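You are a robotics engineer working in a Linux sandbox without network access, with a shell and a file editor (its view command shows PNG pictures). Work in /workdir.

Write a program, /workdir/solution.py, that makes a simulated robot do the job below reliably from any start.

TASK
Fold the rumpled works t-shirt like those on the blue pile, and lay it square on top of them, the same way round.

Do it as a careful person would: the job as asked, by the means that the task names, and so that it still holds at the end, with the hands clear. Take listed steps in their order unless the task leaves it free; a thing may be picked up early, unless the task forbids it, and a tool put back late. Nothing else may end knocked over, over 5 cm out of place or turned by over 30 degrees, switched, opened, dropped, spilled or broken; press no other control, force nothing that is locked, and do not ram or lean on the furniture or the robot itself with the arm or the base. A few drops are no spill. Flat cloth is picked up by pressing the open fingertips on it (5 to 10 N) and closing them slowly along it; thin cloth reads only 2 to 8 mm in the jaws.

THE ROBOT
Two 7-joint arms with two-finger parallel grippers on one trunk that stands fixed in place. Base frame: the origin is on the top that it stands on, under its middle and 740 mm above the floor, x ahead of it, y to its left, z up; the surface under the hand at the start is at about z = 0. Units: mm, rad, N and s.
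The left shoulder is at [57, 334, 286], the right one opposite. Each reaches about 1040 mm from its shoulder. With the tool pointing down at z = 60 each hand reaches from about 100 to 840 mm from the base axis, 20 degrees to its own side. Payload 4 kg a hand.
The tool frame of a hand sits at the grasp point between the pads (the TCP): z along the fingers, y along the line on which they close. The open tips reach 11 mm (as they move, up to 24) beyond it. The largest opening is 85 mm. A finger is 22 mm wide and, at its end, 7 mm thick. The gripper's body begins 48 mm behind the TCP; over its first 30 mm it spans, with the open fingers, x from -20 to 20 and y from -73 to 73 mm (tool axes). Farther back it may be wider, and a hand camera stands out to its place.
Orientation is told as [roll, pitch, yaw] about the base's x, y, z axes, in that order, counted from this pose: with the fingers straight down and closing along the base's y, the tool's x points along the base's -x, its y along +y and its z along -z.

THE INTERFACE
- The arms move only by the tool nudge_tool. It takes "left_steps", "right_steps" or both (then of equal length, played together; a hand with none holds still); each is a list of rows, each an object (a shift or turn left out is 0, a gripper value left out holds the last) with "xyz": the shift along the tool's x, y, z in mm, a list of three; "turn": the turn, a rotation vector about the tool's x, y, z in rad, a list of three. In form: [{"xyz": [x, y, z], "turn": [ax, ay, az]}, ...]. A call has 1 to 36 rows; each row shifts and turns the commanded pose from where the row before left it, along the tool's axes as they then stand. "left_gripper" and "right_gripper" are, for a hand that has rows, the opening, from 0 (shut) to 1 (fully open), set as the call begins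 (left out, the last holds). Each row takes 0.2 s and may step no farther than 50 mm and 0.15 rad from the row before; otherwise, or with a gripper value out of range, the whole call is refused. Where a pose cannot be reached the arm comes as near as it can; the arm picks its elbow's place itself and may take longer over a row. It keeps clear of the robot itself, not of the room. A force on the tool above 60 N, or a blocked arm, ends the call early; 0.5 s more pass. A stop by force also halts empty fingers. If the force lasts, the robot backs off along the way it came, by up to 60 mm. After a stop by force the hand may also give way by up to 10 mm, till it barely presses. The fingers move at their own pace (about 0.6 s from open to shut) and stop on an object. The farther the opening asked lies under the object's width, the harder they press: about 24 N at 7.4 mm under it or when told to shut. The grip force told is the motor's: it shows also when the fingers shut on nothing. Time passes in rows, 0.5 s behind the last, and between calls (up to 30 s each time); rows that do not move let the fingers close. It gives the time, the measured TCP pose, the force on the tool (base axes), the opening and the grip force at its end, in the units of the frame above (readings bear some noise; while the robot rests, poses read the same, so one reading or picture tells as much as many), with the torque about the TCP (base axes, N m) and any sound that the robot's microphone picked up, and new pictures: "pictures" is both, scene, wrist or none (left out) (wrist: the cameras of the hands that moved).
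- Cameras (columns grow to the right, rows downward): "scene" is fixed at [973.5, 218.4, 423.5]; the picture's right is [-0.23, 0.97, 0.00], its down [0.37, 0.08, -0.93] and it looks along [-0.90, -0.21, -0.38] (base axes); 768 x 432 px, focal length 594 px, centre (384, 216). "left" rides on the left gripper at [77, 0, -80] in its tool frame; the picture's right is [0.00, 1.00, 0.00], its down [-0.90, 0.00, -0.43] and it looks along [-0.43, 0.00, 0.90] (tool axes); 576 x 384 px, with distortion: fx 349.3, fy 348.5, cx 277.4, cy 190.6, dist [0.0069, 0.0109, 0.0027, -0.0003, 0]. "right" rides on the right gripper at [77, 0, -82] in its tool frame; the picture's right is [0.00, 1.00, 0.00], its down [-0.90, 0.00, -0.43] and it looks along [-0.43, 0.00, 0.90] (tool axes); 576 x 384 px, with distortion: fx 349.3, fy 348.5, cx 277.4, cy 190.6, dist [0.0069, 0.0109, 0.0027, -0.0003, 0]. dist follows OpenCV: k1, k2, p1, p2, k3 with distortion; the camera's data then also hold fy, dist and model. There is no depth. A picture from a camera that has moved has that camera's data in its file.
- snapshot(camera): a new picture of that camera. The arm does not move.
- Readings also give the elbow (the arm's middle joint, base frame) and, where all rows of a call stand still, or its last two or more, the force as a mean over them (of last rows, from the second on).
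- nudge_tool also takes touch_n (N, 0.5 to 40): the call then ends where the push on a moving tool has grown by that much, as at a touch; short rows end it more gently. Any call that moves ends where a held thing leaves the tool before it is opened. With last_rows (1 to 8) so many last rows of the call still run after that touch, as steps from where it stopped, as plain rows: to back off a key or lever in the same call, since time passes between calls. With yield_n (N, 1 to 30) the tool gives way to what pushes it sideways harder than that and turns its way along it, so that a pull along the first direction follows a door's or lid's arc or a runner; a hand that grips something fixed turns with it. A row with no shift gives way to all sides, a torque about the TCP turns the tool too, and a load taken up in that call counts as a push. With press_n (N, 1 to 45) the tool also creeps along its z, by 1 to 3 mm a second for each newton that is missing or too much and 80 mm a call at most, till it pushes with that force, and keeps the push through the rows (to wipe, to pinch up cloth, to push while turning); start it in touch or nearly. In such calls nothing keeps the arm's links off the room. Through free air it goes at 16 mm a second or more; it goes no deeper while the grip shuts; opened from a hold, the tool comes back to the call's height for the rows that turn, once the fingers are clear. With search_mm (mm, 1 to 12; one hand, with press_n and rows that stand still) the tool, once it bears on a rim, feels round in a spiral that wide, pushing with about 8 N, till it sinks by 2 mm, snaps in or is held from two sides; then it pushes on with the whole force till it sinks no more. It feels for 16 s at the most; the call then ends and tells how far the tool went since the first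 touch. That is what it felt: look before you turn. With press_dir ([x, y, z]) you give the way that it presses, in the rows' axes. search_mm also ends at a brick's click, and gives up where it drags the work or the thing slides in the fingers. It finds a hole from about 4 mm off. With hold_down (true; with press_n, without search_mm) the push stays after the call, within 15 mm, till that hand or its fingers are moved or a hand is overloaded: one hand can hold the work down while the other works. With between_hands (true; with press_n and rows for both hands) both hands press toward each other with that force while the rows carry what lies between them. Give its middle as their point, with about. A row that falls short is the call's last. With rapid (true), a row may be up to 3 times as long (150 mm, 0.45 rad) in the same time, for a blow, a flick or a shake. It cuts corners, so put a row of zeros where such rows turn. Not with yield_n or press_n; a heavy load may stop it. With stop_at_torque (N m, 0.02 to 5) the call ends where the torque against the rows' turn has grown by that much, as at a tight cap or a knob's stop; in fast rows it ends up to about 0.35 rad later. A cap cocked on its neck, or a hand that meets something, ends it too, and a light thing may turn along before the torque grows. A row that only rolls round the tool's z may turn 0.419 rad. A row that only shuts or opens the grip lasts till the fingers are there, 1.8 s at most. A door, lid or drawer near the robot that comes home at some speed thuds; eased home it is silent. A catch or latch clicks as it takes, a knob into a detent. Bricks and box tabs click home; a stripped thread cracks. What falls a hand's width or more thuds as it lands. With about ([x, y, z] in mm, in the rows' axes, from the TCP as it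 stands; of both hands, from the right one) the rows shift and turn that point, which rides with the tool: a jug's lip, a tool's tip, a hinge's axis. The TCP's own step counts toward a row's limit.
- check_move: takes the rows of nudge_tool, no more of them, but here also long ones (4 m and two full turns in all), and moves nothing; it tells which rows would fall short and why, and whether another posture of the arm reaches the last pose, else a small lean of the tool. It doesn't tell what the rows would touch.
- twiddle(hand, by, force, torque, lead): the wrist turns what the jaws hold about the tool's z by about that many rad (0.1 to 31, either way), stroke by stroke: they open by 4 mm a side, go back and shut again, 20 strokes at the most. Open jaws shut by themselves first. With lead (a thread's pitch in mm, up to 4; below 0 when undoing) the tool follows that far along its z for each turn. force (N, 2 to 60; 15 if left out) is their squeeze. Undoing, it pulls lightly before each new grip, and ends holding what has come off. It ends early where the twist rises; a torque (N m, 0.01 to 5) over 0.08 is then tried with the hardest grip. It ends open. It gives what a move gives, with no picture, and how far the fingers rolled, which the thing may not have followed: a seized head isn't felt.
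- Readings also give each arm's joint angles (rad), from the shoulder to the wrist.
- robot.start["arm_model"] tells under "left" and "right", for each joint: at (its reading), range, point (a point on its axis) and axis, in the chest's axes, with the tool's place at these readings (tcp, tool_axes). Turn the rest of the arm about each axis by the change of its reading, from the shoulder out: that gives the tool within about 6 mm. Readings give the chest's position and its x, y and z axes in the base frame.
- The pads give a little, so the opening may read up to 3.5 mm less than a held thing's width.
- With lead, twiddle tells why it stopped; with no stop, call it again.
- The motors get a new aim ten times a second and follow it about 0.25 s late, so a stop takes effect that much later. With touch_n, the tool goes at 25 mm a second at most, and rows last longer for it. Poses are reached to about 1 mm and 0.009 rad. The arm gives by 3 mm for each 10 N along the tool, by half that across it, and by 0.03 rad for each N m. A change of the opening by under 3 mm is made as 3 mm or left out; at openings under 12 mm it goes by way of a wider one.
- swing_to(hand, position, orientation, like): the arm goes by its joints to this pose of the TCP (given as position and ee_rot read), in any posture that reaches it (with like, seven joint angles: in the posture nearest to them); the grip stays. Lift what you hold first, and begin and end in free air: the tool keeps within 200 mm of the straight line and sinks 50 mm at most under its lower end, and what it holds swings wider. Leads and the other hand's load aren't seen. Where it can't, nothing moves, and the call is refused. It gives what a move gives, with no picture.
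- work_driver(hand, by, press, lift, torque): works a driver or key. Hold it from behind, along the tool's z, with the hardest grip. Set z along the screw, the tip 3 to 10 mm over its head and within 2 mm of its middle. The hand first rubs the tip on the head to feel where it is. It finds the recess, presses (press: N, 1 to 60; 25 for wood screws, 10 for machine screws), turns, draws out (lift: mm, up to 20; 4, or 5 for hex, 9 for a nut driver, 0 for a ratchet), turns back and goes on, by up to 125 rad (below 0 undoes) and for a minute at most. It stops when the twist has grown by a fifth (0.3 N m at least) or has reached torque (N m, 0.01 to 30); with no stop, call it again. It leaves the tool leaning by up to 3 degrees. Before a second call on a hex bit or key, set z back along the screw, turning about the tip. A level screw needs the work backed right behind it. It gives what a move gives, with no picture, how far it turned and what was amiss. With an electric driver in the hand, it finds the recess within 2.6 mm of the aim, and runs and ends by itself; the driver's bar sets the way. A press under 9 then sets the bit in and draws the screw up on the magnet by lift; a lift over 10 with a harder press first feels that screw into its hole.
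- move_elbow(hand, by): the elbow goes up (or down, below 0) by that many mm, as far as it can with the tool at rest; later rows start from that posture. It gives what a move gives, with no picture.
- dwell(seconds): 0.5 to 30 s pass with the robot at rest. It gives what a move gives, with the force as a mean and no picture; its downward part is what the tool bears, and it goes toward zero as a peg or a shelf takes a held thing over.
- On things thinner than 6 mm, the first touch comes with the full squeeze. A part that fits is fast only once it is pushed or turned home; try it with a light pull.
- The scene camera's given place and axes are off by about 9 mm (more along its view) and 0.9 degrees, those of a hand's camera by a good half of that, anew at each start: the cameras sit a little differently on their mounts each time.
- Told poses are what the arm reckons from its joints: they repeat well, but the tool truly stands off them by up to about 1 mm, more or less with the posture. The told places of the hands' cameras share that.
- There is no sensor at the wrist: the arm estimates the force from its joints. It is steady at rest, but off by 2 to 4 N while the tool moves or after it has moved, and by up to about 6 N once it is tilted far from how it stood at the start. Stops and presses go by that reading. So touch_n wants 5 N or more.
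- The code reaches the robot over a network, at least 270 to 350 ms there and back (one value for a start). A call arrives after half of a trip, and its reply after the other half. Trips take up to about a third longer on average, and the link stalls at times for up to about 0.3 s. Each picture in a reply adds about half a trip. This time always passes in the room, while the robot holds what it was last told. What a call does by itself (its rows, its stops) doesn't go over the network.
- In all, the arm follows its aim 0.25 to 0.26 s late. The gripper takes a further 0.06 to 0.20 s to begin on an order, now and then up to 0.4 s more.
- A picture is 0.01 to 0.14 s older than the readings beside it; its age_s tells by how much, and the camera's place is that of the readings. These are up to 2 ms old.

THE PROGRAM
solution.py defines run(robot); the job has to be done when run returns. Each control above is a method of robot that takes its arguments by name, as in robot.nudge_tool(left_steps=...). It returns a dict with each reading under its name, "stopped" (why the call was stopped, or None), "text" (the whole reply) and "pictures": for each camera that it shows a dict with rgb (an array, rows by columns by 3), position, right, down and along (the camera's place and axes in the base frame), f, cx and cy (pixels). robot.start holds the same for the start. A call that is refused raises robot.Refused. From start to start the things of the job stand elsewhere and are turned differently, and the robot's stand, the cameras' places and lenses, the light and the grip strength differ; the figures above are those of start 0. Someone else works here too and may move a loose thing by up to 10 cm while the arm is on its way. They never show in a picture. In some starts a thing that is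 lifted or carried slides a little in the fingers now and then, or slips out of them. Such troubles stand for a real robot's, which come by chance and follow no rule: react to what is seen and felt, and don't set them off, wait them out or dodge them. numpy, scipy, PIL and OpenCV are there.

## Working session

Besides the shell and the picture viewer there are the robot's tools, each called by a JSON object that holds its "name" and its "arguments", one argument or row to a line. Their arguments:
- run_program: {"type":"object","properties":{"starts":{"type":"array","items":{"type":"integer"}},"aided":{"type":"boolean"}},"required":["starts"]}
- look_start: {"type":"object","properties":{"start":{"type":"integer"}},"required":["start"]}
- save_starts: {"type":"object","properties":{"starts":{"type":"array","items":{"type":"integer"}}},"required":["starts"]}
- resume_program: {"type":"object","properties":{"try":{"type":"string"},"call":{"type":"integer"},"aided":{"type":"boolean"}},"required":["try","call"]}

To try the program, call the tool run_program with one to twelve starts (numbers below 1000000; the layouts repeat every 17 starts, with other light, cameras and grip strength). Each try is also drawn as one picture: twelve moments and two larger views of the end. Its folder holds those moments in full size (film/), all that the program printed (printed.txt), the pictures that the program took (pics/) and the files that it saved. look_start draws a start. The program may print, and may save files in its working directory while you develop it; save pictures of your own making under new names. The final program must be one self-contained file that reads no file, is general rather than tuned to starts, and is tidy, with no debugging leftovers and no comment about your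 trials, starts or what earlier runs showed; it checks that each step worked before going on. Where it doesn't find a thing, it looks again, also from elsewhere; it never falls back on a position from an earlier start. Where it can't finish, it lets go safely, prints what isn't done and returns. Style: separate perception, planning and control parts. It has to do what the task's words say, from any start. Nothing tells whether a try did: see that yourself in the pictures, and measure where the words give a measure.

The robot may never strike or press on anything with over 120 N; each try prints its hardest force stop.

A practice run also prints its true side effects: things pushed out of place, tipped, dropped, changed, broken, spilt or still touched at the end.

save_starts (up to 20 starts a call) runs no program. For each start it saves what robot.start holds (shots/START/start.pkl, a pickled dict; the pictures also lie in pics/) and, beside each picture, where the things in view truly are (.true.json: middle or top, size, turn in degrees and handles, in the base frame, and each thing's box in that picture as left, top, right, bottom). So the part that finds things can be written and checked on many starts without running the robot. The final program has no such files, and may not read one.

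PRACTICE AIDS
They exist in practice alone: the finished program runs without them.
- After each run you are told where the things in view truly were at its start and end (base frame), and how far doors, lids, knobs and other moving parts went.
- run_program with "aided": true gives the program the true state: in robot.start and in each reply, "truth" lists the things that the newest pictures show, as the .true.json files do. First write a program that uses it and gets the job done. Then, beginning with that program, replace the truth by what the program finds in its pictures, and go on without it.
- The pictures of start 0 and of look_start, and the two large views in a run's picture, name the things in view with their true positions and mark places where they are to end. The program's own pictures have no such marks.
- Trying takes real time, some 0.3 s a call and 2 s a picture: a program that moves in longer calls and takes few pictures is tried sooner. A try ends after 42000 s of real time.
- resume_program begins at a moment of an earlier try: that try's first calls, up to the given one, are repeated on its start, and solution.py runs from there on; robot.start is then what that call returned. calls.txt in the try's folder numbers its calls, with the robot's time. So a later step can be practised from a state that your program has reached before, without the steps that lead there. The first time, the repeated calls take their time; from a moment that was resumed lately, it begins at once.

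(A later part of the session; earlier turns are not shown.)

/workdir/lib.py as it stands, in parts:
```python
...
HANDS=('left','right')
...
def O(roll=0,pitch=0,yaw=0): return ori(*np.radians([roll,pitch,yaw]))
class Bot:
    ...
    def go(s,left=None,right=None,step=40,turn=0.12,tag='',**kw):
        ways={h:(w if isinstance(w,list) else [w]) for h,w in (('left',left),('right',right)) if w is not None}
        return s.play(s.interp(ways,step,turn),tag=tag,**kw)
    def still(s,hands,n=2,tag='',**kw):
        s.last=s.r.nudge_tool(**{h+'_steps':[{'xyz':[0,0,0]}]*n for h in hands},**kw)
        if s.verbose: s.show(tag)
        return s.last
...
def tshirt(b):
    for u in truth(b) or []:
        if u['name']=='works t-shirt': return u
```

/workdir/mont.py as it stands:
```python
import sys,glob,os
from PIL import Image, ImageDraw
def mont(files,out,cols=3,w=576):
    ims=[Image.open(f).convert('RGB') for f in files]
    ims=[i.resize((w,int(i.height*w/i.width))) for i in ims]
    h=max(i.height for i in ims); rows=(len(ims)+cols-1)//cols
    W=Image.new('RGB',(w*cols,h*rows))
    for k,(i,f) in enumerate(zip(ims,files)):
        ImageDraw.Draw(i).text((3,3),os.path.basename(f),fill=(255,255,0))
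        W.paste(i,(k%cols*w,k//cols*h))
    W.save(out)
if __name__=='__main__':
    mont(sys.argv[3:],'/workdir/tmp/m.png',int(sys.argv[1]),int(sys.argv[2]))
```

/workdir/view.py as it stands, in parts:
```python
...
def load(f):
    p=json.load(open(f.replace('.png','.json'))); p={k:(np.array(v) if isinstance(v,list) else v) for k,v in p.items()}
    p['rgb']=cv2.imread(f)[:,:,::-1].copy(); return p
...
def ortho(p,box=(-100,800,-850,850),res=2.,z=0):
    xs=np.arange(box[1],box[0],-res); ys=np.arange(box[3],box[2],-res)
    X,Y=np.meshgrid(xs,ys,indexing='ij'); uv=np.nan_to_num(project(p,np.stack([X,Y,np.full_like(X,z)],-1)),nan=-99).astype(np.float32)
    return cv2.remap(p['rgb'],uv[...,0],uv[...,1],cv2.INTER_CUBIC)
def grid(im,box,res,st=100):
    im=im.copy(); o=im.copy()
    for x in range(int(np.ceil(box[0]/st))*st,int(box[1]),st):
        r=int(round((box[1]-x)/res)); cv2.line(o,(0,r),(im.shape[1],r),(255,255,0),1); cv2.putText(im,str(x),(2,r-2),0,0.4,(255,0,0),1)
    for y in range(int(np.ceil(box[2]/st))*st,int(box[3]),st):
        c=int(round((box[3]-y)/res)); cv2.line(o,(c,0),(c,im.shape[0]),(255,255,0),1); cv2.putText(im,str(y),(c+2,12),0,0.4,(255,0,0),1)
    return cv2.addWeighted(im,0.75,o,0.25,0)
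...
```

{"name": "run_program", "arguments": {
  "starts": [2],
  "aided": true
}}

```text
start 2: the program ran to its end; ended at 48 s after 12 calls; force stops 0; side effects: none; picture: runs/005_start2/film.png
truly, at the start (base frame, mm): works t-shirt middle [434.0, -26.0, 12.0], its own corners (two of the hem, then the upper outer ends) [[326.0, 166.0, 2.0], [437.0, -319.0, 2.0], [486.0, -29.0, 34.0], [579.0, 8.0, 28.0]], the middle of its top edge [227.0, 16.0, 2.0], 37% lying open; folded works t-shirt middle [476.0, 424.0, 29.0], turned 91.0 degrees; folded works t-shirt middle [459.0, 419.0, 9.0], turned 89.0 degrees
truly, at the end (base frame, mm): works t-shirt middle [342.0, -41.0, 20.0], its own corners (two of the hem, then the upper outer ends) [[218.0, 128.0, 2.0], [322.0, -332.0, 2.0], [324.0, -55.0, 66.0], [427.0, 34.0, 46.0]], the middle of its top edge [412.0, 53.0, 2.0], 25% lying open
[468.0, 172.0, 779.0], [483.0, -319.0, 774.0], [544.0, -35.0, 716.0], [552.0, 16.0, 598.0]], 'lies_open': 0.15, 'neck': [414.0, 51.0, 607.0]}
650.0311748981476
 t 34.2 stop None
    left [757.5, 151.1, 149.9] [-25.3  -0.1  90.2] F [1.6, 0.4, 2.0] w 3.1 31.9 q [0.093, 0.883, -0.45, 1.185, 0.696, 0.798, 0.836] e [383.2, 306.0, 555.1]
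    right [760.7, -303.3, 150.2] [ 25.3  -0.3 -90.1] F [0.6, 1.3, 0.5] w 3.7 31.8 q [-0.243, 0.86, -0.578, 1.29, 0.724, 0.731, 1.04] e [366.0, -411.9, 563.2]
{'name': 'works t-shirt', 'centre': [773.0, -33.0, 34.0], 'corners': [[829.0, -294.0, -7.0], [808.0, 166.0, -47.0], [758.0, 171.0, 117.0], [762.0, -321.0, 113.0]], 'top_z': 140.0, 'own_corners': [[758.0, 171.0, 117.0], [762.0, -321.0, 113.0], [834.0, -36.0, 46.0], [830.0, 19.0, -73.0]], 'lies_open': 0.14, 'neck': [705.0, 51.0, -49.0]}
 t 39.4 stop None
    left [228.1, 131.1, 45.1] [ 0.3  0.1 90.1] F [-0.8, -1.2, 2.5] w 3.1 32.1 q [0.585, 0.503, -0.356, 2.435, 0.625, 0.284, 0.063] e [231.0, 223.9, 655.1]
    right [328.4, -319.4, 43.7] [  0.    0.1 -90. ] F [1.4, 1.5, 1.4] w 3.7 31.9 q [-0.321, 0.538, -0.466, 2.41, 0.771, 0.333, 0.74] e [260.0, -403.0, 648.9]
{'name': 'works t-shirt', 'centre': [341.0, -39.0, 20.0], 'corners': [[448.0, -293.0, 16.0], [413.0, 180.0, 2.0], [217.0, 141.0, 14.0], [328.0, -338.0, 28.0]], 'top_z': 67.0, 'own_corners': [[217.0, 141.0, 14.0], [321.0, -333.0, 3.0], [321.0, -52.0, 65.0], [427.0, 35.0, 46.0]], 'lies_open': 0.25, 'neck': [412.0, 54.0, 2.0]}
 t 41.7 stop None
    left [228.3, 131.4, 44.7] [ 0.4  0.  90.1] F [-0.9, -0.2, 1.6] w 50.8 0.1 q [0.583, 0.506, -0.358, 2.435, 0.623, 0.284, 0.065] e [232.0, 224.0, 655.0]
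    right [328.9, -319.7, 43.4] [ -0.1   0.2 -90. ] F [0.9, 0.4, 1.9] w 51.1 0.1 q [-0.325, 0.539, -0.468, 2.407, 0.77, 0.335, 0.744] e [261.0, -403.9, 647.9]
 t 47.5 stop None
    left [452.0, 298.9, 600.5] [  0.   24.7 180. ] F [0.0, -0.8, 1.5] w 50.8 0.1 q [-0.18, 0.017, -0.302, 0.963, 0.056, 1.733, -0.099] e [63.9, 337.0, 707.0]
    right [451.3, -98.8, 599.0] [  0.   24.9 179.8] F [0.1, -0.5, -0.8] w 51.1 0.0 q [0.344, 0.279, -0.698, 0.705, 0.576, 1.904, -0.724] e [168.1, -299.1, 691.1]
{'name': 'works t-shirt', 'centre': [342.0, -41.0, 20.0], 'corners': [[448.0, -294.0, 16.0], [411.0, 179.0, 2.0], [215.0, 129.0, 23.0], [316.0, -331.0, 26.0]], 'top_z': 68.0, 'own_corners': [[218.0, 128.0, 2.0], [322.0, -332.0, 2.0], [324.0, -55.0, 66.0], [427.0, 34.0, 46.0]], 'lies_open': 0.25, 'neck': [412.0, 53.0, 2.0]}
1106.7060418128967
```

```bash
cd /workdir; cat runs/005_start2/calls.txt; cut -c1-260 runs/005_start2/printed.txt | head -90; ls runs/005_start2/pics; which gcc g++ cc clang tcc rustc go as ld; python3 -c "import numba" ; python3 -c "import pkgutil; print([m.name for m in pkgutil.iter_modules() if 'site-packages' in str(m.module_finder) or 'dist-packages' in str(m.module_finder)])"; lscpu | head -20
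```

```text
1 3.7 s nudge_tool
2 5.5 s nudge_tool
3 7.9 s nudge_tool
4 10.2 s nudge_tool
5 12.0 s nudge_tool
6 18.2 s nudge_tool
7 19.8 s nudge_tool
8 26.1 s nudge_tool
9 34.2 s nudge_tool
10 39.4 s nudge_tool
11 41.7 s nudge_tool
12 47.5 s nudge_tool
[{'name': 'works t-shirt', 'centre': [434.0, -26.0, 12.0], 'corners': [[593.0, -261.0, 4.0], [574.0, 192.0, 1.0], [199.0, 25.0, 4.0], [437.0, -319.0, 2.0]], 'top_z': 49.0, 'own_corners': [[326.0, 166.0, 2.0], [437.0, -319.0, 2.0], [486.0, -29.0, 34.0], [579.0,
 t 3.7 stop None
    left [360.0, 150.6, 152.2] [-1.00e-01  2.00e-01  1.03e+02] F [0.3, -1.0, 2.0] w 42.5 0.0 q [0.29, 0.332, -0.307, 2.049, 0.14, 0.777, 0.663] e [190.8, 297.0, 683.8]
    right [461.4, -290.9, 151.8] [  0.    0.  -76.9] F [1.4, 1.8, 0.1] w 42.5 0.1 q [-0.361, 0.503, -0.644, 1.871, 0.38, 0.894, 1.333] e [244.1, -407.0, 656.0]
 t 5.5 stop None
    left [359.7, 152.0, 36.9] [1.000e-01 1.000e-01 1.029e+02] F [-1.1, -2.5, 0.5] w 42.5 0.1 q [0.386, 0.593, -0.195, 2.171, 0.276, 0.4, 0.543] e [279.0, 247.1, 635.0]
    right [460.9, -291.2, 36.9] [  0.    0.  -76.8] F [0.2, 0.1, 1.2] w 42.5 0.1 q [-0.232, 0.707, -0.471, 1.986, 0.569, 0.581, 1.173] e [322.9, -398.1, 608.1]
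 t 7.9 stop None
    left [360.1, 151.9, 24.4] [1.000e-01 1.000e-01 1.029e+02] F [-2.3, -0.7, 7.4] w 42.8 1.2 q [0.4, 0.627, -0.176, 2.176, 0.288, 0.36, 0.532] e [289.1, 239.9, 627.2]
    right [461.3, -291.2, 26.1] [  0.    0.  -76.8] F [-1.1, 1.3, 2.7] w 42.5 0.2 q [-0.216, 0.73, -0.45, 1.99, 0.586, 0.553, 1.157] e [330.1, -396.1, 600.9]
t: 7.9
left_position: [360.1, 151.9, 24.4]
left_ee_rot: [0.002, 0.002, 1.796]
left_wrist_force: [-2.3, -0.7, 7.4]
left_mean force: [-1.75, -1.49, 3.05]
left_moment: [0.36, -0.53, 0.08]
left_grip_width: 42.8
left_finger_force: 1.2
left_joint angles: [0.4, 0.627, -0.176, 2.176, 0.288, 0.36, 0.532]
left_elbow: [289.1, 239.9, 627.2]
right_position: [461.3, -291.2, 26.1]
right_ee_rot: [0.0, 0.0, -1.34]
right_wrist_force: [-1.1, 1.3, 2.7]
right_mean force: [-0.85, 0.9, 1.62]
right_moment: [-0.31, -0.22, 0.14]
right_grip_width: 42.5
right_finger_force: 0.2
right_joint angles: [-0.216, 0.73, -0.45, 1.99, 0.586, 0.553, 1.157]
right_elbow: [330.1, -396.1, 600.9]
left joints allow a turn about the tool's z of: [3.491, -5.061]
right joints allow a turn about the tool's z of: [5.76, -2.443]
chest position: [-0.1, 0.1, 285.9]
chest axes: [[1.0, 0.0, 0.0001], [0.0, 1.0, 0.0], [-0.0001, 0.0, 1.0]]
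 t 10.2 stop None
    left [360.2, 151.3, 25.9] [1.000e-01 3.000e-01 1.028e+02] F [-0.5, -1.7, 8.4] w 28.8 0.5 q [0.396, 0.623, -0.182, 2.176, 0.286, 0.363, 0.536] e [287.9, 241.2, 627.8]
    right [462.3, -291.0, 26.3] [  0.   -0.1 -76.8] F [-2.4, 1.5, 7.2] w 27.9 1.0 q [-0.216, 0.73, -0.45, 1.988, 0.586, 0.553, 1.157] e [331.0, -395.8, 601.2]
 t 12.0 stop None
    left [359.9, 151.4, 26.8] [ -0.2   0.  102.8] F [0.8, -1.0, 6.3] w 16.4 0.5 q [0.408, 0.62, -0.171, 2.178, 0.29, 0.363, 0.527] e [284.9, 238.0, 628.9]
    right [461.7, -290.6, 27.0] [  0.2  -0.1 -76.8] F [-1.2, 1.9, 7.0] w 15.5 0.4 q [-0.215, 0.726, -0.449, 1.991, 0.588, 0.55, 1.155] e [330.2, -395.1, 602.0]
 t 18.2 stop None
    left [360.4, 151.0, 26.9] [-4.000e-01  1.000e-01  1.028e+02] F [1.1, -1.3, 6.4] w 5.6 3.4 q [0.41, 0.618, -0.171, 2.18, 0.291, 0.36, 0.525] e [284.9, 238.0, 628.9]
    right [461.8, -290.5, 26.9] [  0.3  -0.2 -76.7] F [-1.7, 1.4, 7.2] w 4.3 31.4 q [-0.213, 0.726, -0.447, 1.993, 0.59, 0.548, 1.154] e [330.2, -395.1, 602.0]
t: 18.2
left_position: [360.4, 151.0, 26.9]
left_ee_rot: [-0.007, 0.002, 1.794]
left_wrist_force: [1.1, -1.3, 6.4]
left_mean force: [1.18, -1.19, 6.77]
left_moment: [0.27, -0.36, 0.2]
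left_grip_width: 5.6
left_finger_force: 3.4
left_joint angles: [0.41, 0.618, -0.171, 2.18, 0.291, 0.36, 0.525]
left_elbow: [284.9, 238.0, 628.9]
right_position: [461.8, -290.5, 26.9]
right_ee_rot: [0.005, -0.004, -1.339]
right_wrist_force: [-1.7, 1.4, 7.2]
right_mean force: [-1.72, 1.36, 7.27]
right_moment: [-0.07, -0.1, -0.13]
right_grip_width: 4.3
right_finger_force: 31.4
right_joint angles: [-0.213, 0.726, -0.447, 1.993, 0.59, 0.548, 1.154]
right_elbow: [330.2, -395.1, 602.0]
left joints allow a turn about the tool's z of: [3.491, -5.061]
right joints allow a turn about the tool's z of: [5.76, -2.443]
chest position: [-0.1, 0.1, 285.9]
chest axes: [[1.0, 0.0, 0.0002], [0.0, 1.0, 0.0], [-0.0002, 0.0, 1.0]]
 t 19.8 stop None
    left [359.7, 151.9, 99.5] [ 1.000e-01 -1.000e-01  1.028e+02] F [0.4, -0.8, 0.1] w 3.1 32.0 q [0.319, 0.445, -0.279, 2.114, 0.208, 0.611, 0.602] e [231.9, 279.1, 666.0]
    right [461.1, -291.2, 100.2] [  0.3  -0.1 -76.7] F [1.5, 3.1, -1.9] w 4.0 32.2 q [-0.311, 0.586, -0.579, 1.939, 0.466, 0.744, 1.264] e [277.1, -407.0, 638.0]
413.82630681991577
 t 26.1 stop None
    left [449.3, 151.3, 799.2] [-70.3   0.1  90. ] F [2.5, -2.8, 1.4] w 3.1 31.9 q [0.321, -0.101, -0.569, 0.965, 0.815, 1.351, 0.883] e [17.9, 351.0, 704.0]
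    right [454.1, -300.2, 799.3] [ 69.6   0.3 -90.2] F [0.5, 0.7, -2.8] w 4.0 31.5 q [-0.635, -0.325, -0.312, 1.082, -0.38, 1.169, 1.745] e [-52.9, -254.0, 684.1]
{'name': 'works t-shirt', 'centre': [485.0, -32.0, 699.0], 'corners': [[537.0, -305.0, 673.0], [531.0, 164.0, 623.0], [468.0, 172.0, 779.0], [468.0, -319.0, 793.0]], 'top_z': 797.0, 'own_corners': [[468.0, 172.0, 779.0], [483.0, -319.0, 774.0], [544.0, -35.0, 
650.0311748981476
 t 34.2 stop None
    left [757.5, 151.1, 149.9] [-25.3  -0.1  90.2] F [1.6, 0.4, 2.0] w 3.1 31.9 q [0.093, 0.883, -0.45, 1.185, 0.696, 0.798, 0.836] e [383.2, 306.0, 555.1]
    right [760.7, -303.3, 150.2] [ 25.3  -0.3 -90.1] F [0.6, 1.3, 0.5] w 3.7 31.8 q [-0.243, 0.86, -0.578, 1.29, 0.724, 0.731, 1.04] e [366.0, -411.9, 563.2]
{'name': 'works t-shirt', 'centre': [773.0, -33.0, 34.0], 'corners': [[829.0, -294.0, -7.0], [808.0, 166.0, -47.0], [758.0, 171.0, 117.0], [762.0, -321.0, 113.0]], 'top_z': 140.0, 'own_corners': [[758.0, 171.0, 117.0], [762.0, -321.0, 113.0], [834.0, -36.0, 46
 t 39.4 stop None
    left [228.1, 131.1, 45.1] [ 0.3  0.1 90.1] F [-0.8, -1.2, 2.5] w 3.1 32.1 q [0.585, 0.503, -0.356, 2.435, 0.625, 0.284, 0.063] e [231.0, 223.9, 655.1]
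    right [328.4, -319.4, 43.7] [  0.    0.1 -90. ] F [1.4, 1.5, 1.4] w 3.7 31.9 q [-0.321, 0.538, -0.466, 2.41, 0.771, 0.333, 0.74] e [260.0, -403.0, 648.9]
{'name': 'works t-shirt', 'centre': [341.0, -39.0, 20.0], 'corners': [[448.0, -293.0, 16.0], [413.0, 180.0, 2.0], [217.0, 141.0, 14.0], [328.0, -338.0, 28.0]], 'top_z': 67.0, 'own_corners': [[217.0, 141.0, 14.0], [321.0, -333.0, 3.0], [321.0, -52.0, 65.0], [42
 t 41.7 stop None
    left [228.3, 131.4, 44.7] [ 0.4  0.  90.1] F [-0.9, -0.2, 1.6] w 50.8 0.1 q [0.583, 0.506, -0.358, 2.435, 0.623, 0.284, 0.065] e [232.0, 224.0, 655.0]
    right [328.9, -319.7, 43.4] [ -0.1   0.2 -90. ] F [0.9, 0.4, 1.9] w 51.1 0.1 q [-0.325, 0.539, -0.468, 2.407, 0.77, 0.335, 0.744] e [261.0, -403.9, 647.9]
 t 47.5 stop None
    left [452.0, 298.9, 600.5] [  0.   24.7 180. ] F [0.0, -0.8, 1.5] w 50.8 0.1 q [-0.18, 0.017, -0.302, 0.963, 0.056, 1.733, -0.099] e [63.9, 337.0, 707.0]
    right [451.3, -98.8, 599.0] [  0.   24.9 179.8] F [0.1, -0.5, -0.8] w 51.1 0.0 q [0.344, 0.279, -0.698, 0.705, 0.576, 1.904, -0.724] e [168.1, -299.1, 691.1]
{'name': 'works t-shirt', 'centre': [342.0, -41.0, 20.0], 'corners': [[448.0, -294.0, 16.0], [411.0, 179.0, 2.0], [215.0, 129.0, 23.0], [316.0, -331.0, 26.0]], 'top_z': 68.0, 'own_corners': [[218.0, 128.0, 2.0], [322.0, -332.0, 2.0], [324.0, -55.0, 66.0], [427
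1106.7060418128967
000_left.json
000_left.png
000_right.json
000_right.png
000_scene.json
000_scene.png
001_left.json
001_left.png
001_right.json
001_right.png
004_left.json
004_left.png
004_right.json
004_right.png
010_left.json
010_left.png
010_right.json
010_right.png
010_scene.json
010_scene.png
011_left.json
011_left.png
011_right.json
011_right.png
011_scene.json
011_scene.png
012_left.json
012_left.png
012_right.json
012_right.png
012_scene.json
012_scene.png
013_left.json
013_left.png
013_right.json
013_right.png
013_scene.json
013_scene.png
015_left.json
015_left.png
015_right.json
015_right.png
015_scene.json
015_scene.png
['OpenGL', 'PIL', 'absl', 'etils', 'fsspec', 'glfw', 'importlib_resources', 'mujoco', 'numpy', 'scipy', 'typing_extensions', 'zipp']which: no gcc in (/usr/local/sbin:/usr/local/bin:/usr/sbin:/usr/bin:/sbin:/bin)
which: no g++ in (/usr/local/sbin:/usr/local/bin:/usr/sbin:/usr/bin:/sbin:/bin)
which: no cc in (/usr/local/sbin:/usr/local/bin:/usr/sbin:/usr/bin:/sbin:/bin)
which: no clang in (/usr/local/sbin:/usr/local/bin:/usr/sbin:/usr/bin:/sbin:/bin)
which: no tcc in (/usr/local/sbin:/usr/local/bin:/usr/sbin:/usr/bin:/sbin:/bin)
which: no rustc in (/usr/local/sbin:/usr/local/bin:/usr/sbin:/usr/bin:/sbin:/bin)
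which: no go in (/usr/local/sbin:/usr/local/bin:/usr/sbin:/usr/bin:/sbin:/bin)
which: no as in (/usr/local/sbin:/usr/local/bin:/usr/sbin:/usr/bin:/sbin:/bin)
which: no ld in (/usr/local/sbin:/usr/local/bin:/usr/sbin:/usr/bin:/sbin:/bin)
Traceback (most recent call last):
  File "<string>", line 1, in <module>
    import numba
ModuleNotFoundError: No module named 'numba'
bash: lscpu: command not found
```

View /workdir/runs/005_start2/film.png

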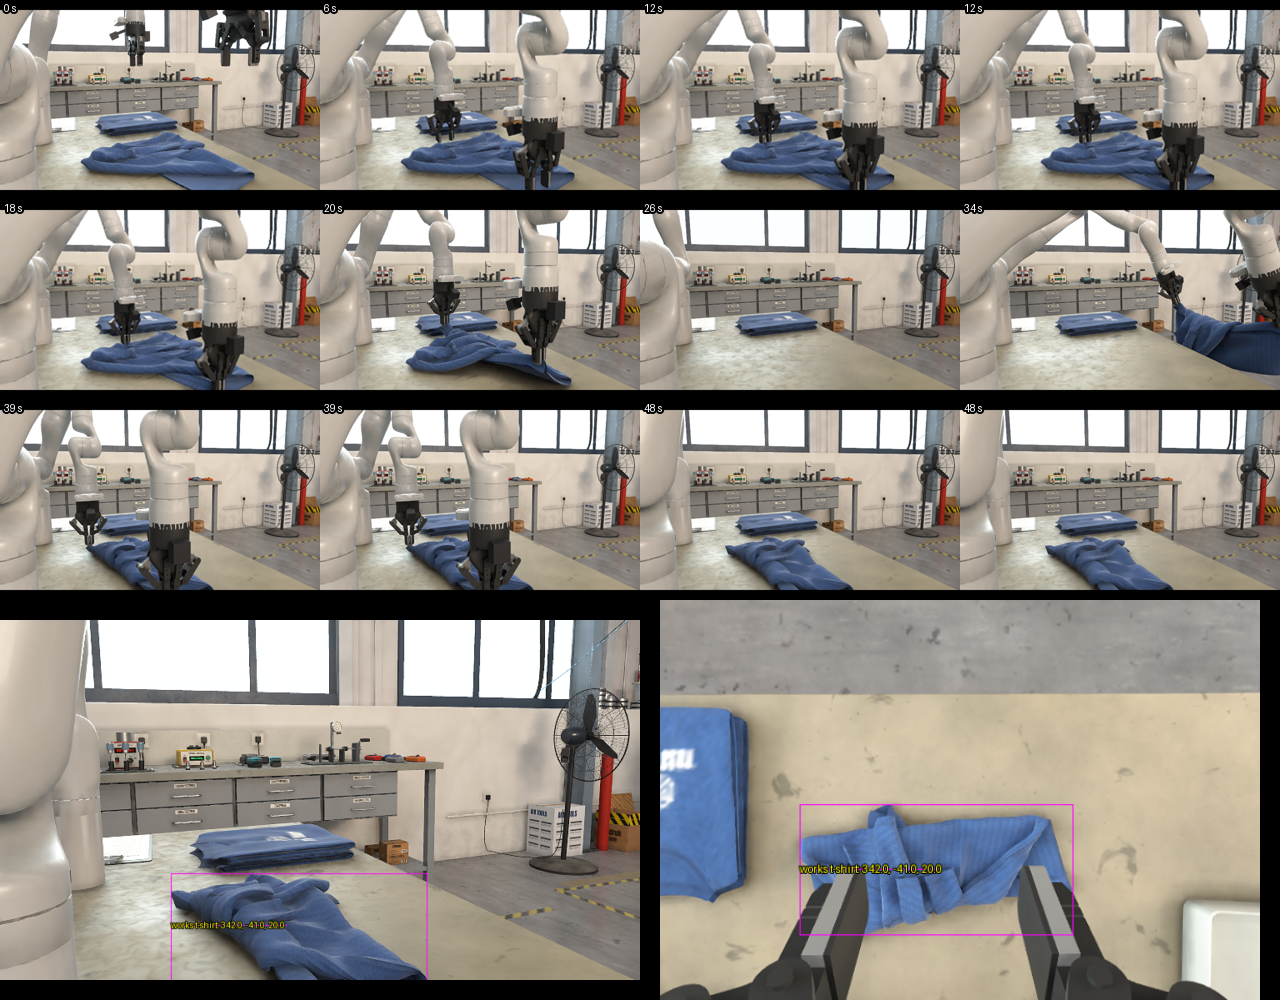

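View /workdir/tmp/m.png

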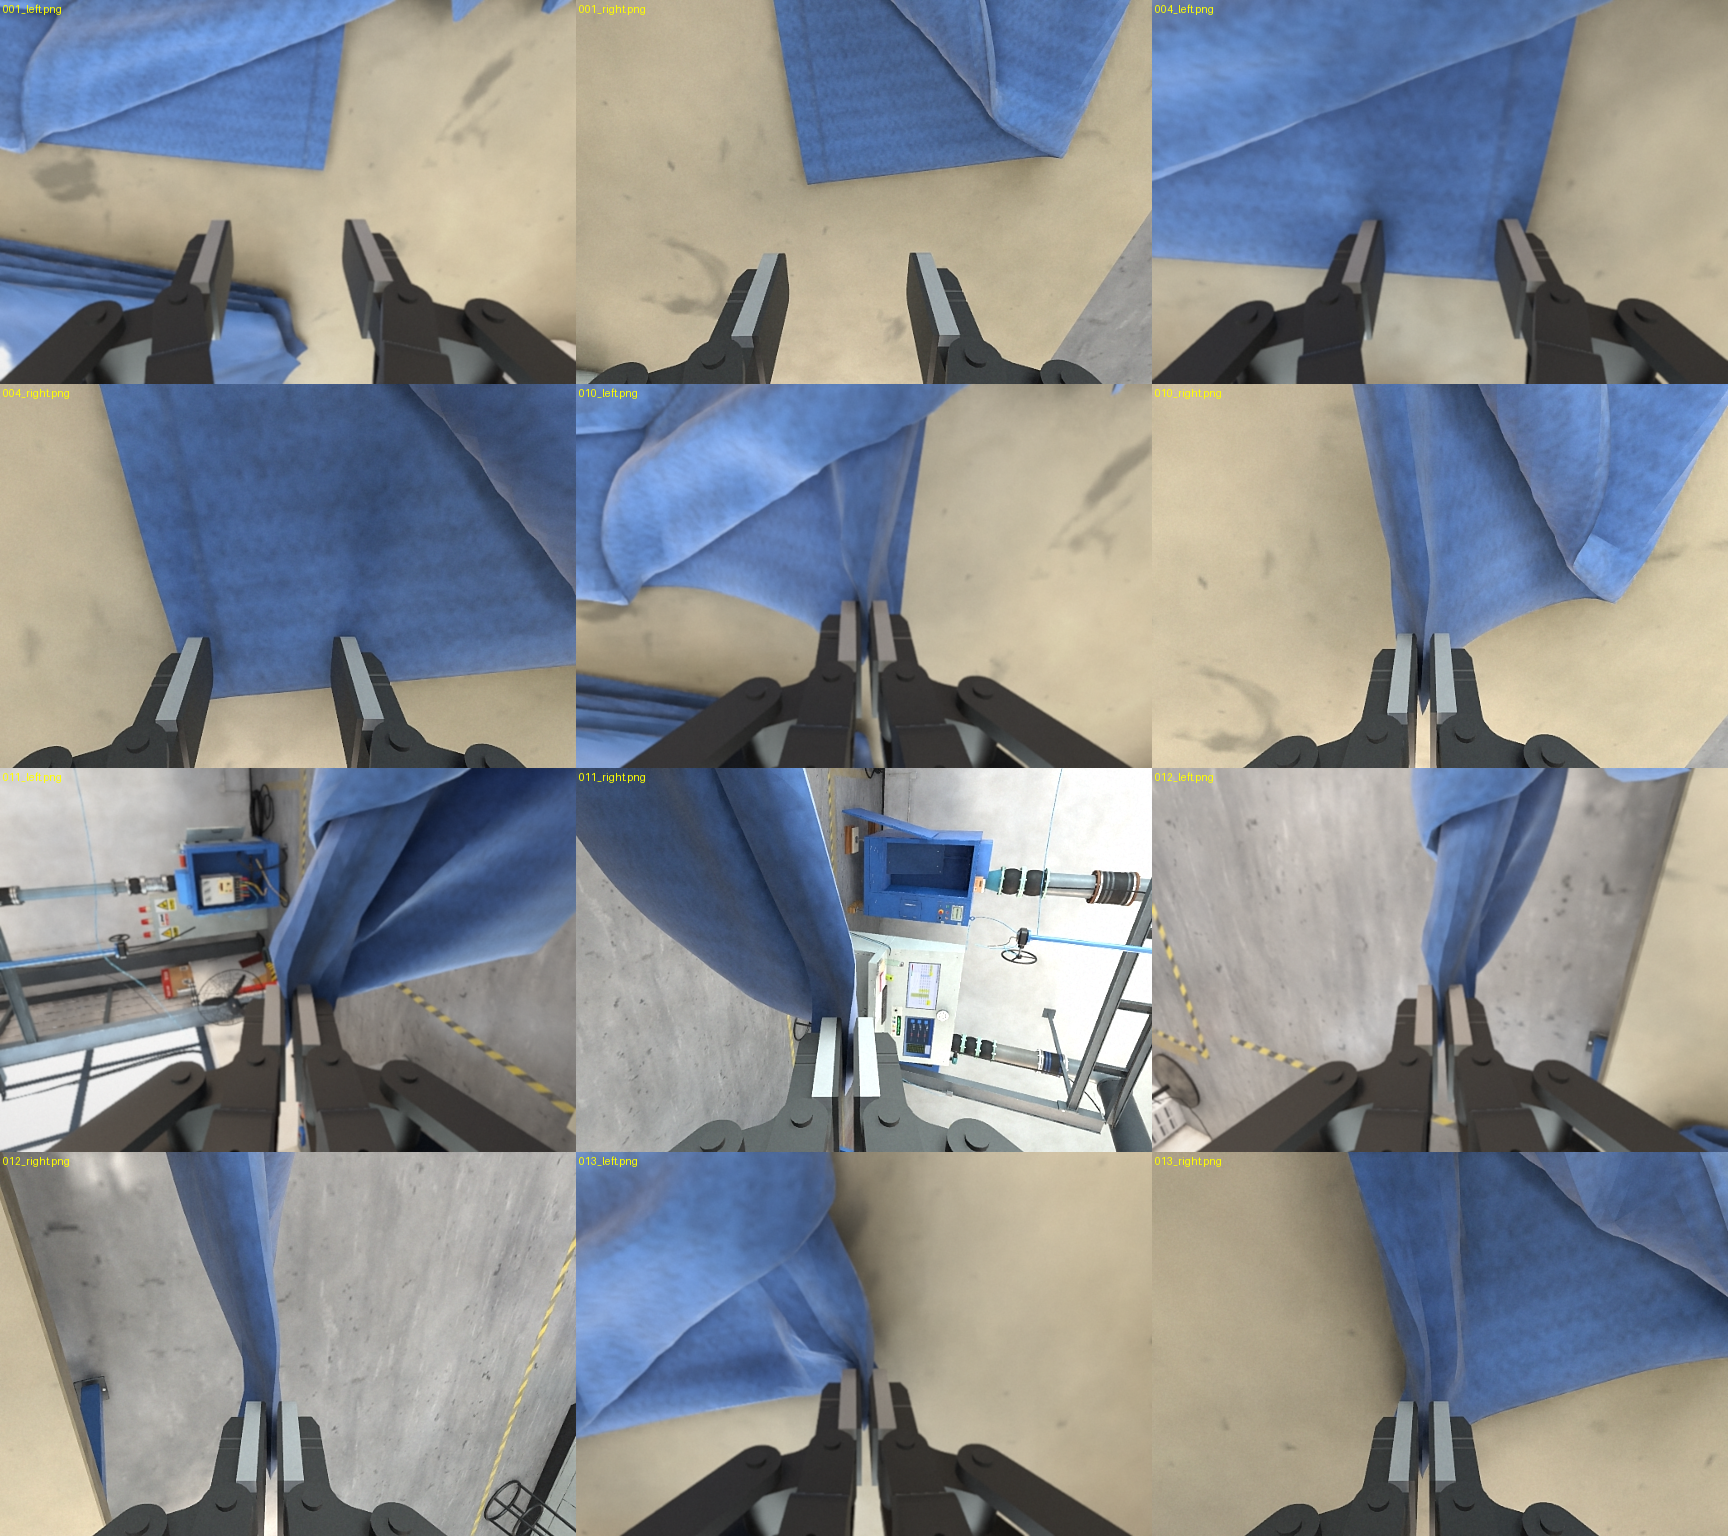

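```bash
cd /workdir; cat >> lib.py <<'EOF'
CENTRES={0:(460,43),1:(313,13),2:(434,-26),3:(476,-84),4:(325,-102),5:(457,116),6:(427,-88),7:(316,-66),8:(492,-51),9:(366,43),10:(426,56),11:(353,-70),12:(347,38),13:(370,29),14:(399,-7),15:(359,-67),16:(415,-66)}
def which(b):
    c=tshirt(b)['centre']
    return min(CENTRES,key=lambda k:np.hypot(CENTRES[k][0]-c[0],CENTRES[k][1]-c[1]))
Z=np.array([0,0,1.])
def brief(b,tag=''):
    l=b.last; s=tshirt(b) if l.get('truth') else None
    print('%s t=%.1f wall=%s'%(tag,l['t'],time.strftime('%H:%M:%S')),l['stopped'] or '',*['| %s %s F%s w%.1f g%.0f'%(h[0],np.round(l[h+'_position']).astype(int).tolist(),np.round(l[h+'_wrist_force']).astype(int).tolist(),l[h+'_grip_width'],l[h+'_finger_force']) for h in HANDS])
    for k in l:
        if 'reach' in k or 'slip' in k or 'sound' in k: print('    !!',k,l[k])
def cloth(b):
    s=tshirt(b)
    if s: print('      cloth',np.array(s['own_corners']).astype(int).tolist(),'neck',s['neck'],'open',s['lies_open'],'top',s['top_z'])
EOF
sed -i 's/if s.verbose or s.last\[.stopped.\]: s.show(tag)/brief(s,tag)/; s/if s.verbose: s.show(tag)/brief(s,tag)/' lib.py
cat > solution.py <<'EOF'
import sys; sys.path.insert(0,'/workdir')
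from lib import *
def run(robot):
    b=Bot(robot); k=which(b); brief(b,'start %d'%k)
    c=np.array(tshirt(b)['own_corners'],float); c[:,2]=0
    u=c[0]-c[1]; u/=np.linalg.norm(u); v=np.array([u[1],-u[0],0]); a=np.degrees(np.arctan2(v[1],v[0]))
    op,z,ins={0:(30,23.5,26),2:(18,24.5,20),3:(42,22.5,5),5:(30,21,5)}[k]
    pl=c[0]-u*20+v*ins; pr=c[1]+u*ins+v*20
    b.go(left=(pl+Z*60,O(0,0,90+a)),right=(pr+Z*60,O(0,0,a-(0 if a<15 else 180))),left_gripper=op/85,right_gripper=op/85,step=48,turn=0.145)
    b.go(left=[(pl+Z*32,None),(pl+Z*z,None)],right=[(pr+Z*32,None),(pr+Z*z,None)])
    b.still(HANDS,2,left_gripper=0,right_gripper=0)
    b.go(left=(pl+Z*80,None),right=(pr+Z*80,None),step=30,pictures='wrist'); cloth(b)
EOF
```

```text
(no output)
```

{"name": "run_program", "arguments": {
  "starts": [0,2,3,5],
  "aided": true
}}

```text
start 0: the program ran to its end; ended at 12 s after 4 calls; force stops 0; side effects: ws shirt is still touched; picture: runs/006_start0/film.png
truly, at the start (base frame, mm): works t-shirt middle [460.0, 43.0, 12.0], its own corners (two of the hem, then the upper outer ends) [[426.0, 261.0, 2.0], [362.0, -232.0, 2.0], [508.0, 23.0, 34.0], [608.0, 26.0, 28.0]], the middle of its top edge [281.0, 155.0, 2.0], 37% lying open; folded works t-shirt middle [477.0, 524.0, 29.0], turned 91.0 degrees; folded works t-shirt middle [459.0, 519.0, 9.0], turned 89.0 degrees
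truly, at the end (base frame, mm): works t-shirt middle [456.0, 42.0, 20.0], its own corners (two of the hem, then the upper outer ends) [[442.0, 258.0, 40.0], [365.0, -219.0, 45.0], [507.0, 27.0, 31.0], [603.0, 40.0, 28.0]], the middle of its top edge [288.0, 149.0, 2.0], 34% lying open; folded works t-shirt middle [459.0, 519.0, 9.0], turned 89.0 degrees; folded works t-shirt middle [477.0, 524.0, 29.0], turned 91.0 degrees; laundry tub middle [140.0, -560.0, 38.0], turned 178.0 degrees
start 0 t=0.0 wall=05:36:17  | l [467, 278, 294] F[0, 0, 0] w85.1 g0 | r [445, -117, 288] F[0, 0, 0] w85.1 g0
 t=2.9 wall=05:36:22  | l [449, 238, 60] F[-1, 0, -1] w30.1 g0 | r [384, -209, 60] F[-1, 1, 0] w30.1 g0
 t=4.1 wall=05:36:43  | l [449, 238, 27] F[1, 0, 6] w30.1 g0 | r [387, -208, 26] F[-2, 0, 8] w30.4 g1
 t=10.1 wall=05:40:46  | l [450, 237, 27] F[2, -1, 6] w3.8 g5 | r [387, -207, 26] F[-1, 1, 8] w3.8 g8
 t=11.3 wall=05:41:17  | l [448, 238, 76] F[0, -4, -2] w3.8 g6 | r [384, -210, 76] F[-2, 1, 0] w3.8 g8
      cloth [[441, 258, 40], [365, -219, 45], [507, 27, 31], [603, 40, 28]] neck [288.0, 149.0, 2.0] open 0.34 top 66.0

start 2: the program ran to its end; ended at 14 s after 4 calls; force stops 0; side effects: ws shirt is still touched; picture: runs/006_start2/film.png
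truly, at the start (base frame, mm): works t-shirt middle [434.0, -26.0, 12.0], its own corners (two of the hem, then the upper outer ends) [[326.0, 166.0, 2.0], [437.0, -319.0, 2.0], [486.0, -29.0, 34.0], [579.0, 8.0, 28.0]], the middle of its top edge [227.0, 16.0, 2.0], 37% lying open; folded works t-shirt middle [476.0, 424.0, 29.0], turned 91.0 degrees; folded works t-shirt middle [459.0, 419.0, 9.0], turned 89.0 degrees
truly, at the end (base frame, mm): works t-shirt middle [434.0, -30.0, 13.0], its own corners (two of the hem, then the upper outer ends) [[323.0, 159.0, 2.0], [446.0, -306.0, 27.0], [486.0, -30.0, 33.0], [578.0, 10.0, 28.0]], the middle of its top edge [227.0, 12.0, 2.0], 36% lying open; folded works t-shirt middle [459.0, 419.0, 9.0], turned 89.0 degrees; folded works t-shirt middle [476.0, 424.0, 29.0], turned 91.0 degrees
start 2 t=0.0 wall=05:36:16  | l [419, 189, 304] F[0, 0, 0] w85.2 g0 | r [515, -281, 300] F[0, 0, 0] w85.2 g0
 t=4.1 wall=05:36:24  | l [350, 151, 60] F[0, 0, 2] w18.0 g0 | r [453, -296, 61] F[0, 2, 0] w18.0 g0
 t=5.3 wall=05:36:47  | l [351, 150, 26] F[0, 1, 7] w18.3 g1 | r [452, -294, 26] F[1, 0, 8] w18.0 g0
 t=11.3 wall=05:40:24  | l [350, 150, 26] F[1, 0, 6] w0.0 g0 | r [453, -293, 27] F[1, 1, 6] w1.6 g12
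 t=13.2 wall=05:41:25  | l [350, 151, 78] F[0, 0, 0] w0.0 g0 | r [451, -296, 77] F[2, 1, 0] w1.2 g12
      cloth [[323, 160, 2], [447, -305, 26], [486, -30, 33], [578, 10, 28]] neck [227.0, 12.0, 2.0] open 0.36 top 57.0

start 3: the program ran to its end; ended at 8 s after 4 calls; force stops 0; side effects: ws shirt is still touched; picture: runs/006_start3/film.png
truly, at the start (base frame, mm): works t-shirt middle [476.0, -84.0, 12.0], its own corners (two of the hem, then the upper outer ends) [[431.0, 132.0, 2.0], [390.0, -364.0, 2.0], [524.0, -102.0, 34.0], [624.0, -95.0, 28.0]], the middle of its top edge [292.0, 20.0, 2.0], 37% lying open; folded works t-shirt middle [477.0, 374.0, 29.0], turned 91.0 degrees; folded works t-shirt middle [459.0, 369.0, 9.0], turned 89.0 degrees
truly, at the end (base frame, mm): works t-shirt middle [461.0, -85.0, 19.0], its own corners (two of the hem, then the upper outer ends) [[432.0, 131.0, 51.0], [388.0, -362.0, 52.0], [513.0, -96.0, 31.0], [609.0, -76.0, 28.0]], the middle of its top edge [285.0, 9.0, 2.0], 35% lying open; folded works t-shirt middle [459.0, 369.0, 9.0], turned 89.0 degrees; folded works t-shirt middle [477.0, 374.0, 29.0], turned 91.0 degrees; laundry tub middle [140.0, -710.0, 38.0], turned 178.0 degrees
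start 3 t=0.0 wall=05:36:19  | l [442, 130, 333] F[0, 0, 0] w85.3 g0 | r [455, -298, 250] F[0, 0, 0] w85.3 g0
 t=2.9 wall=05:36:24  | l [434, 112, 60] F[1, -1, 0] w42.4 g0 | r [410, -361, 60] F[0, 1, 1] w42.4 g0
 t=4.2 wall=05:36:44  | l [435, 111, 24] F[0, -3, 5] w42.8 g0 | r [412, -360, 24] F[0, 1, 7] w42.8 g0
 t=6.0 wall=05:38:09  | l [437, 110, 26] F[2, -3, 8] w4.0 g44 | r [412, -358, 26] F[0, 3, 10] w1.3 g43
 t=7.3 wall=05:39:04  | l [432, 112, 77] F[2, -3, -1] w4.0 g44 | r [410, -363, 77] F[0, 2, 0] w1.3 g44
      cloth [[432, 131, 51], [388, -362, 52], [513, -96, 31], [609, -76, 28]] neck [285.0, 9.0, 2.0] open 0.35 top 66.0

start 5: the program ran to its end; ended at 8 s after 4 calls; force stops 0; side effects: ws shirt is still touched; picture: runs/006_start5/film.png
truly, at the start (base frame, mm): works t-shirt middle [457.0, 116.0, 12.0], its own corners (two of the hem, then the upper outer ends) [[390.0, 326.0, 2.0], [401.0, -171.0, 2.0], [507.0, 103.0, 34.0], [606.0, 121.0, 28.0]], the middle of its top edge [263.0, 200.0, 2.0], 37% lying open; folded works t-shirt middle [477.0, 524.0, 29.0], turned 91.0 degrees; folded works t-shirt middle [459.0, 519.0, 9.0], turned 89.0 degrees
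truly, at the end (base frame, mm): works t-shirt middle [448.0, 131.0, 14.0], its own corners (two of the hem, then the upper outer ends) [[392.0, 327.0, 52.0], [399.0, -154.0, 2.0], [500.0, 122.0, 33.0], [597.0, 147.0, 29.0]], the middle of its top edge [254.0, 207.0, 2.0], 36% lying open; folded works t-shirt middle [459.0, 519.0, 9.0], turned 89.0 degrees; folded works t-shirt middle [477.0, 524.0, 29.0], turned 91.0 degrees
start 5 t=0.0 wall=05:36:17  | l [495, 330, 299] F[0, 0, 0] w85.3 g0 | r [451, -89, 300] F[0, 0, 0] w85.3 g0
 t=3.0 wall=05:36:23  | l [395, 306, 61] F[0, 0, 1] w29.9 g0 | r [421, -165, 60] F[0, 2, 2] w29.9 g0
 t=4.2 wall=05:36:45  | l [398, 306, 25] F[0, 1, 11] w30.4 g2 | r [422, -164, 25] F[1, 0, 11] w30.4 g1
 t=5.9 wall=05:37:52  | l [399, 305, 26] F[2, -1, 14] w2.3 g42 | r [422, -163, 26] F[0, 3, 12] w0.0 g34
 t=7.2 wall=05:38:55  | l [392, 307, 76] F[0, 2, 0] w2.3 g42 | r [420, -168, 75] F[0, 0, 0] w0.0 g34
      cloth [[392, 327, 52], [399, -154, 2], [500, 122, 33], [597, 148, 29]] neck [254.0, 207.0, 2.0] open 0.36 top 61.0
```

```bash
cd /workdir; ls runs/006_start0/pics; python3 mont.py 4 440 $(for s in 0 2 3 5; do ls runs/006_start$s/pics/*_left.png | tail -1;  ls runs/006_start$s/pics/*_right.png | tail -1; done)
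```

```text
000_left.json
000_left.png
000_right.json
000_right.png
000_scene.json
000_scene.png
005_left.json
005_left.png
005_right.json
005_right.png
```

View /workdir/tmp/m.png

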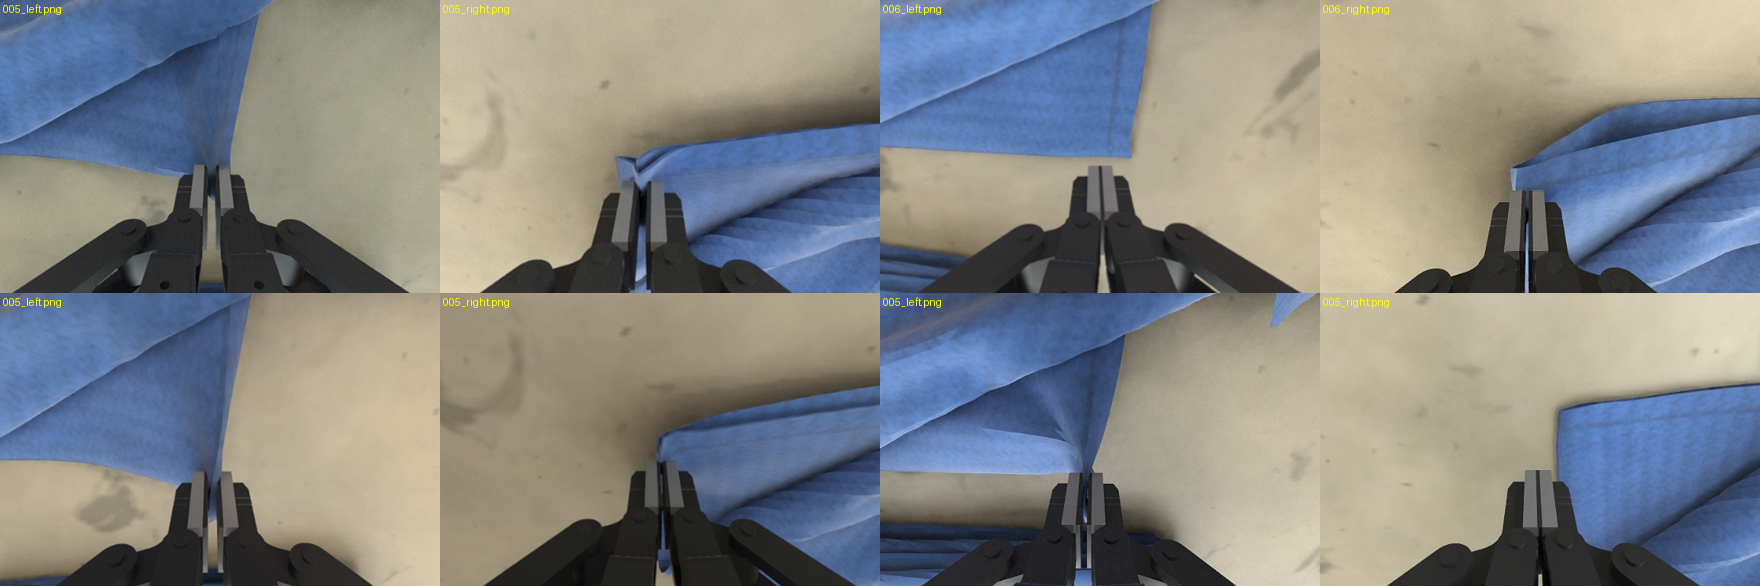

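```bash
cd /workdir; python3 - <<'EOF'
from view import *
p=load('runs/004_start2/pics/005_right.png')
box=(150,650,-350,220);res=0.45
im=grid(ortho(p,box,res,20),box,res,50)
for q in [[326.0, 166.0, 2.0], [437.0, -319.0, 2.0], [486.0, -29.0, 34.0], [579.0, 8.0, 28.0],[227.0, 16.0, 2.0]]:
    cv2.circle(im,(int((box[3]-q[1])/res),int((box[1]-q[0])/res)),5,(255,0,0),2)
cv2.imwrite('tmp/m.png',im[:,:,::-1])
EOF
```

```text
(no output)
```

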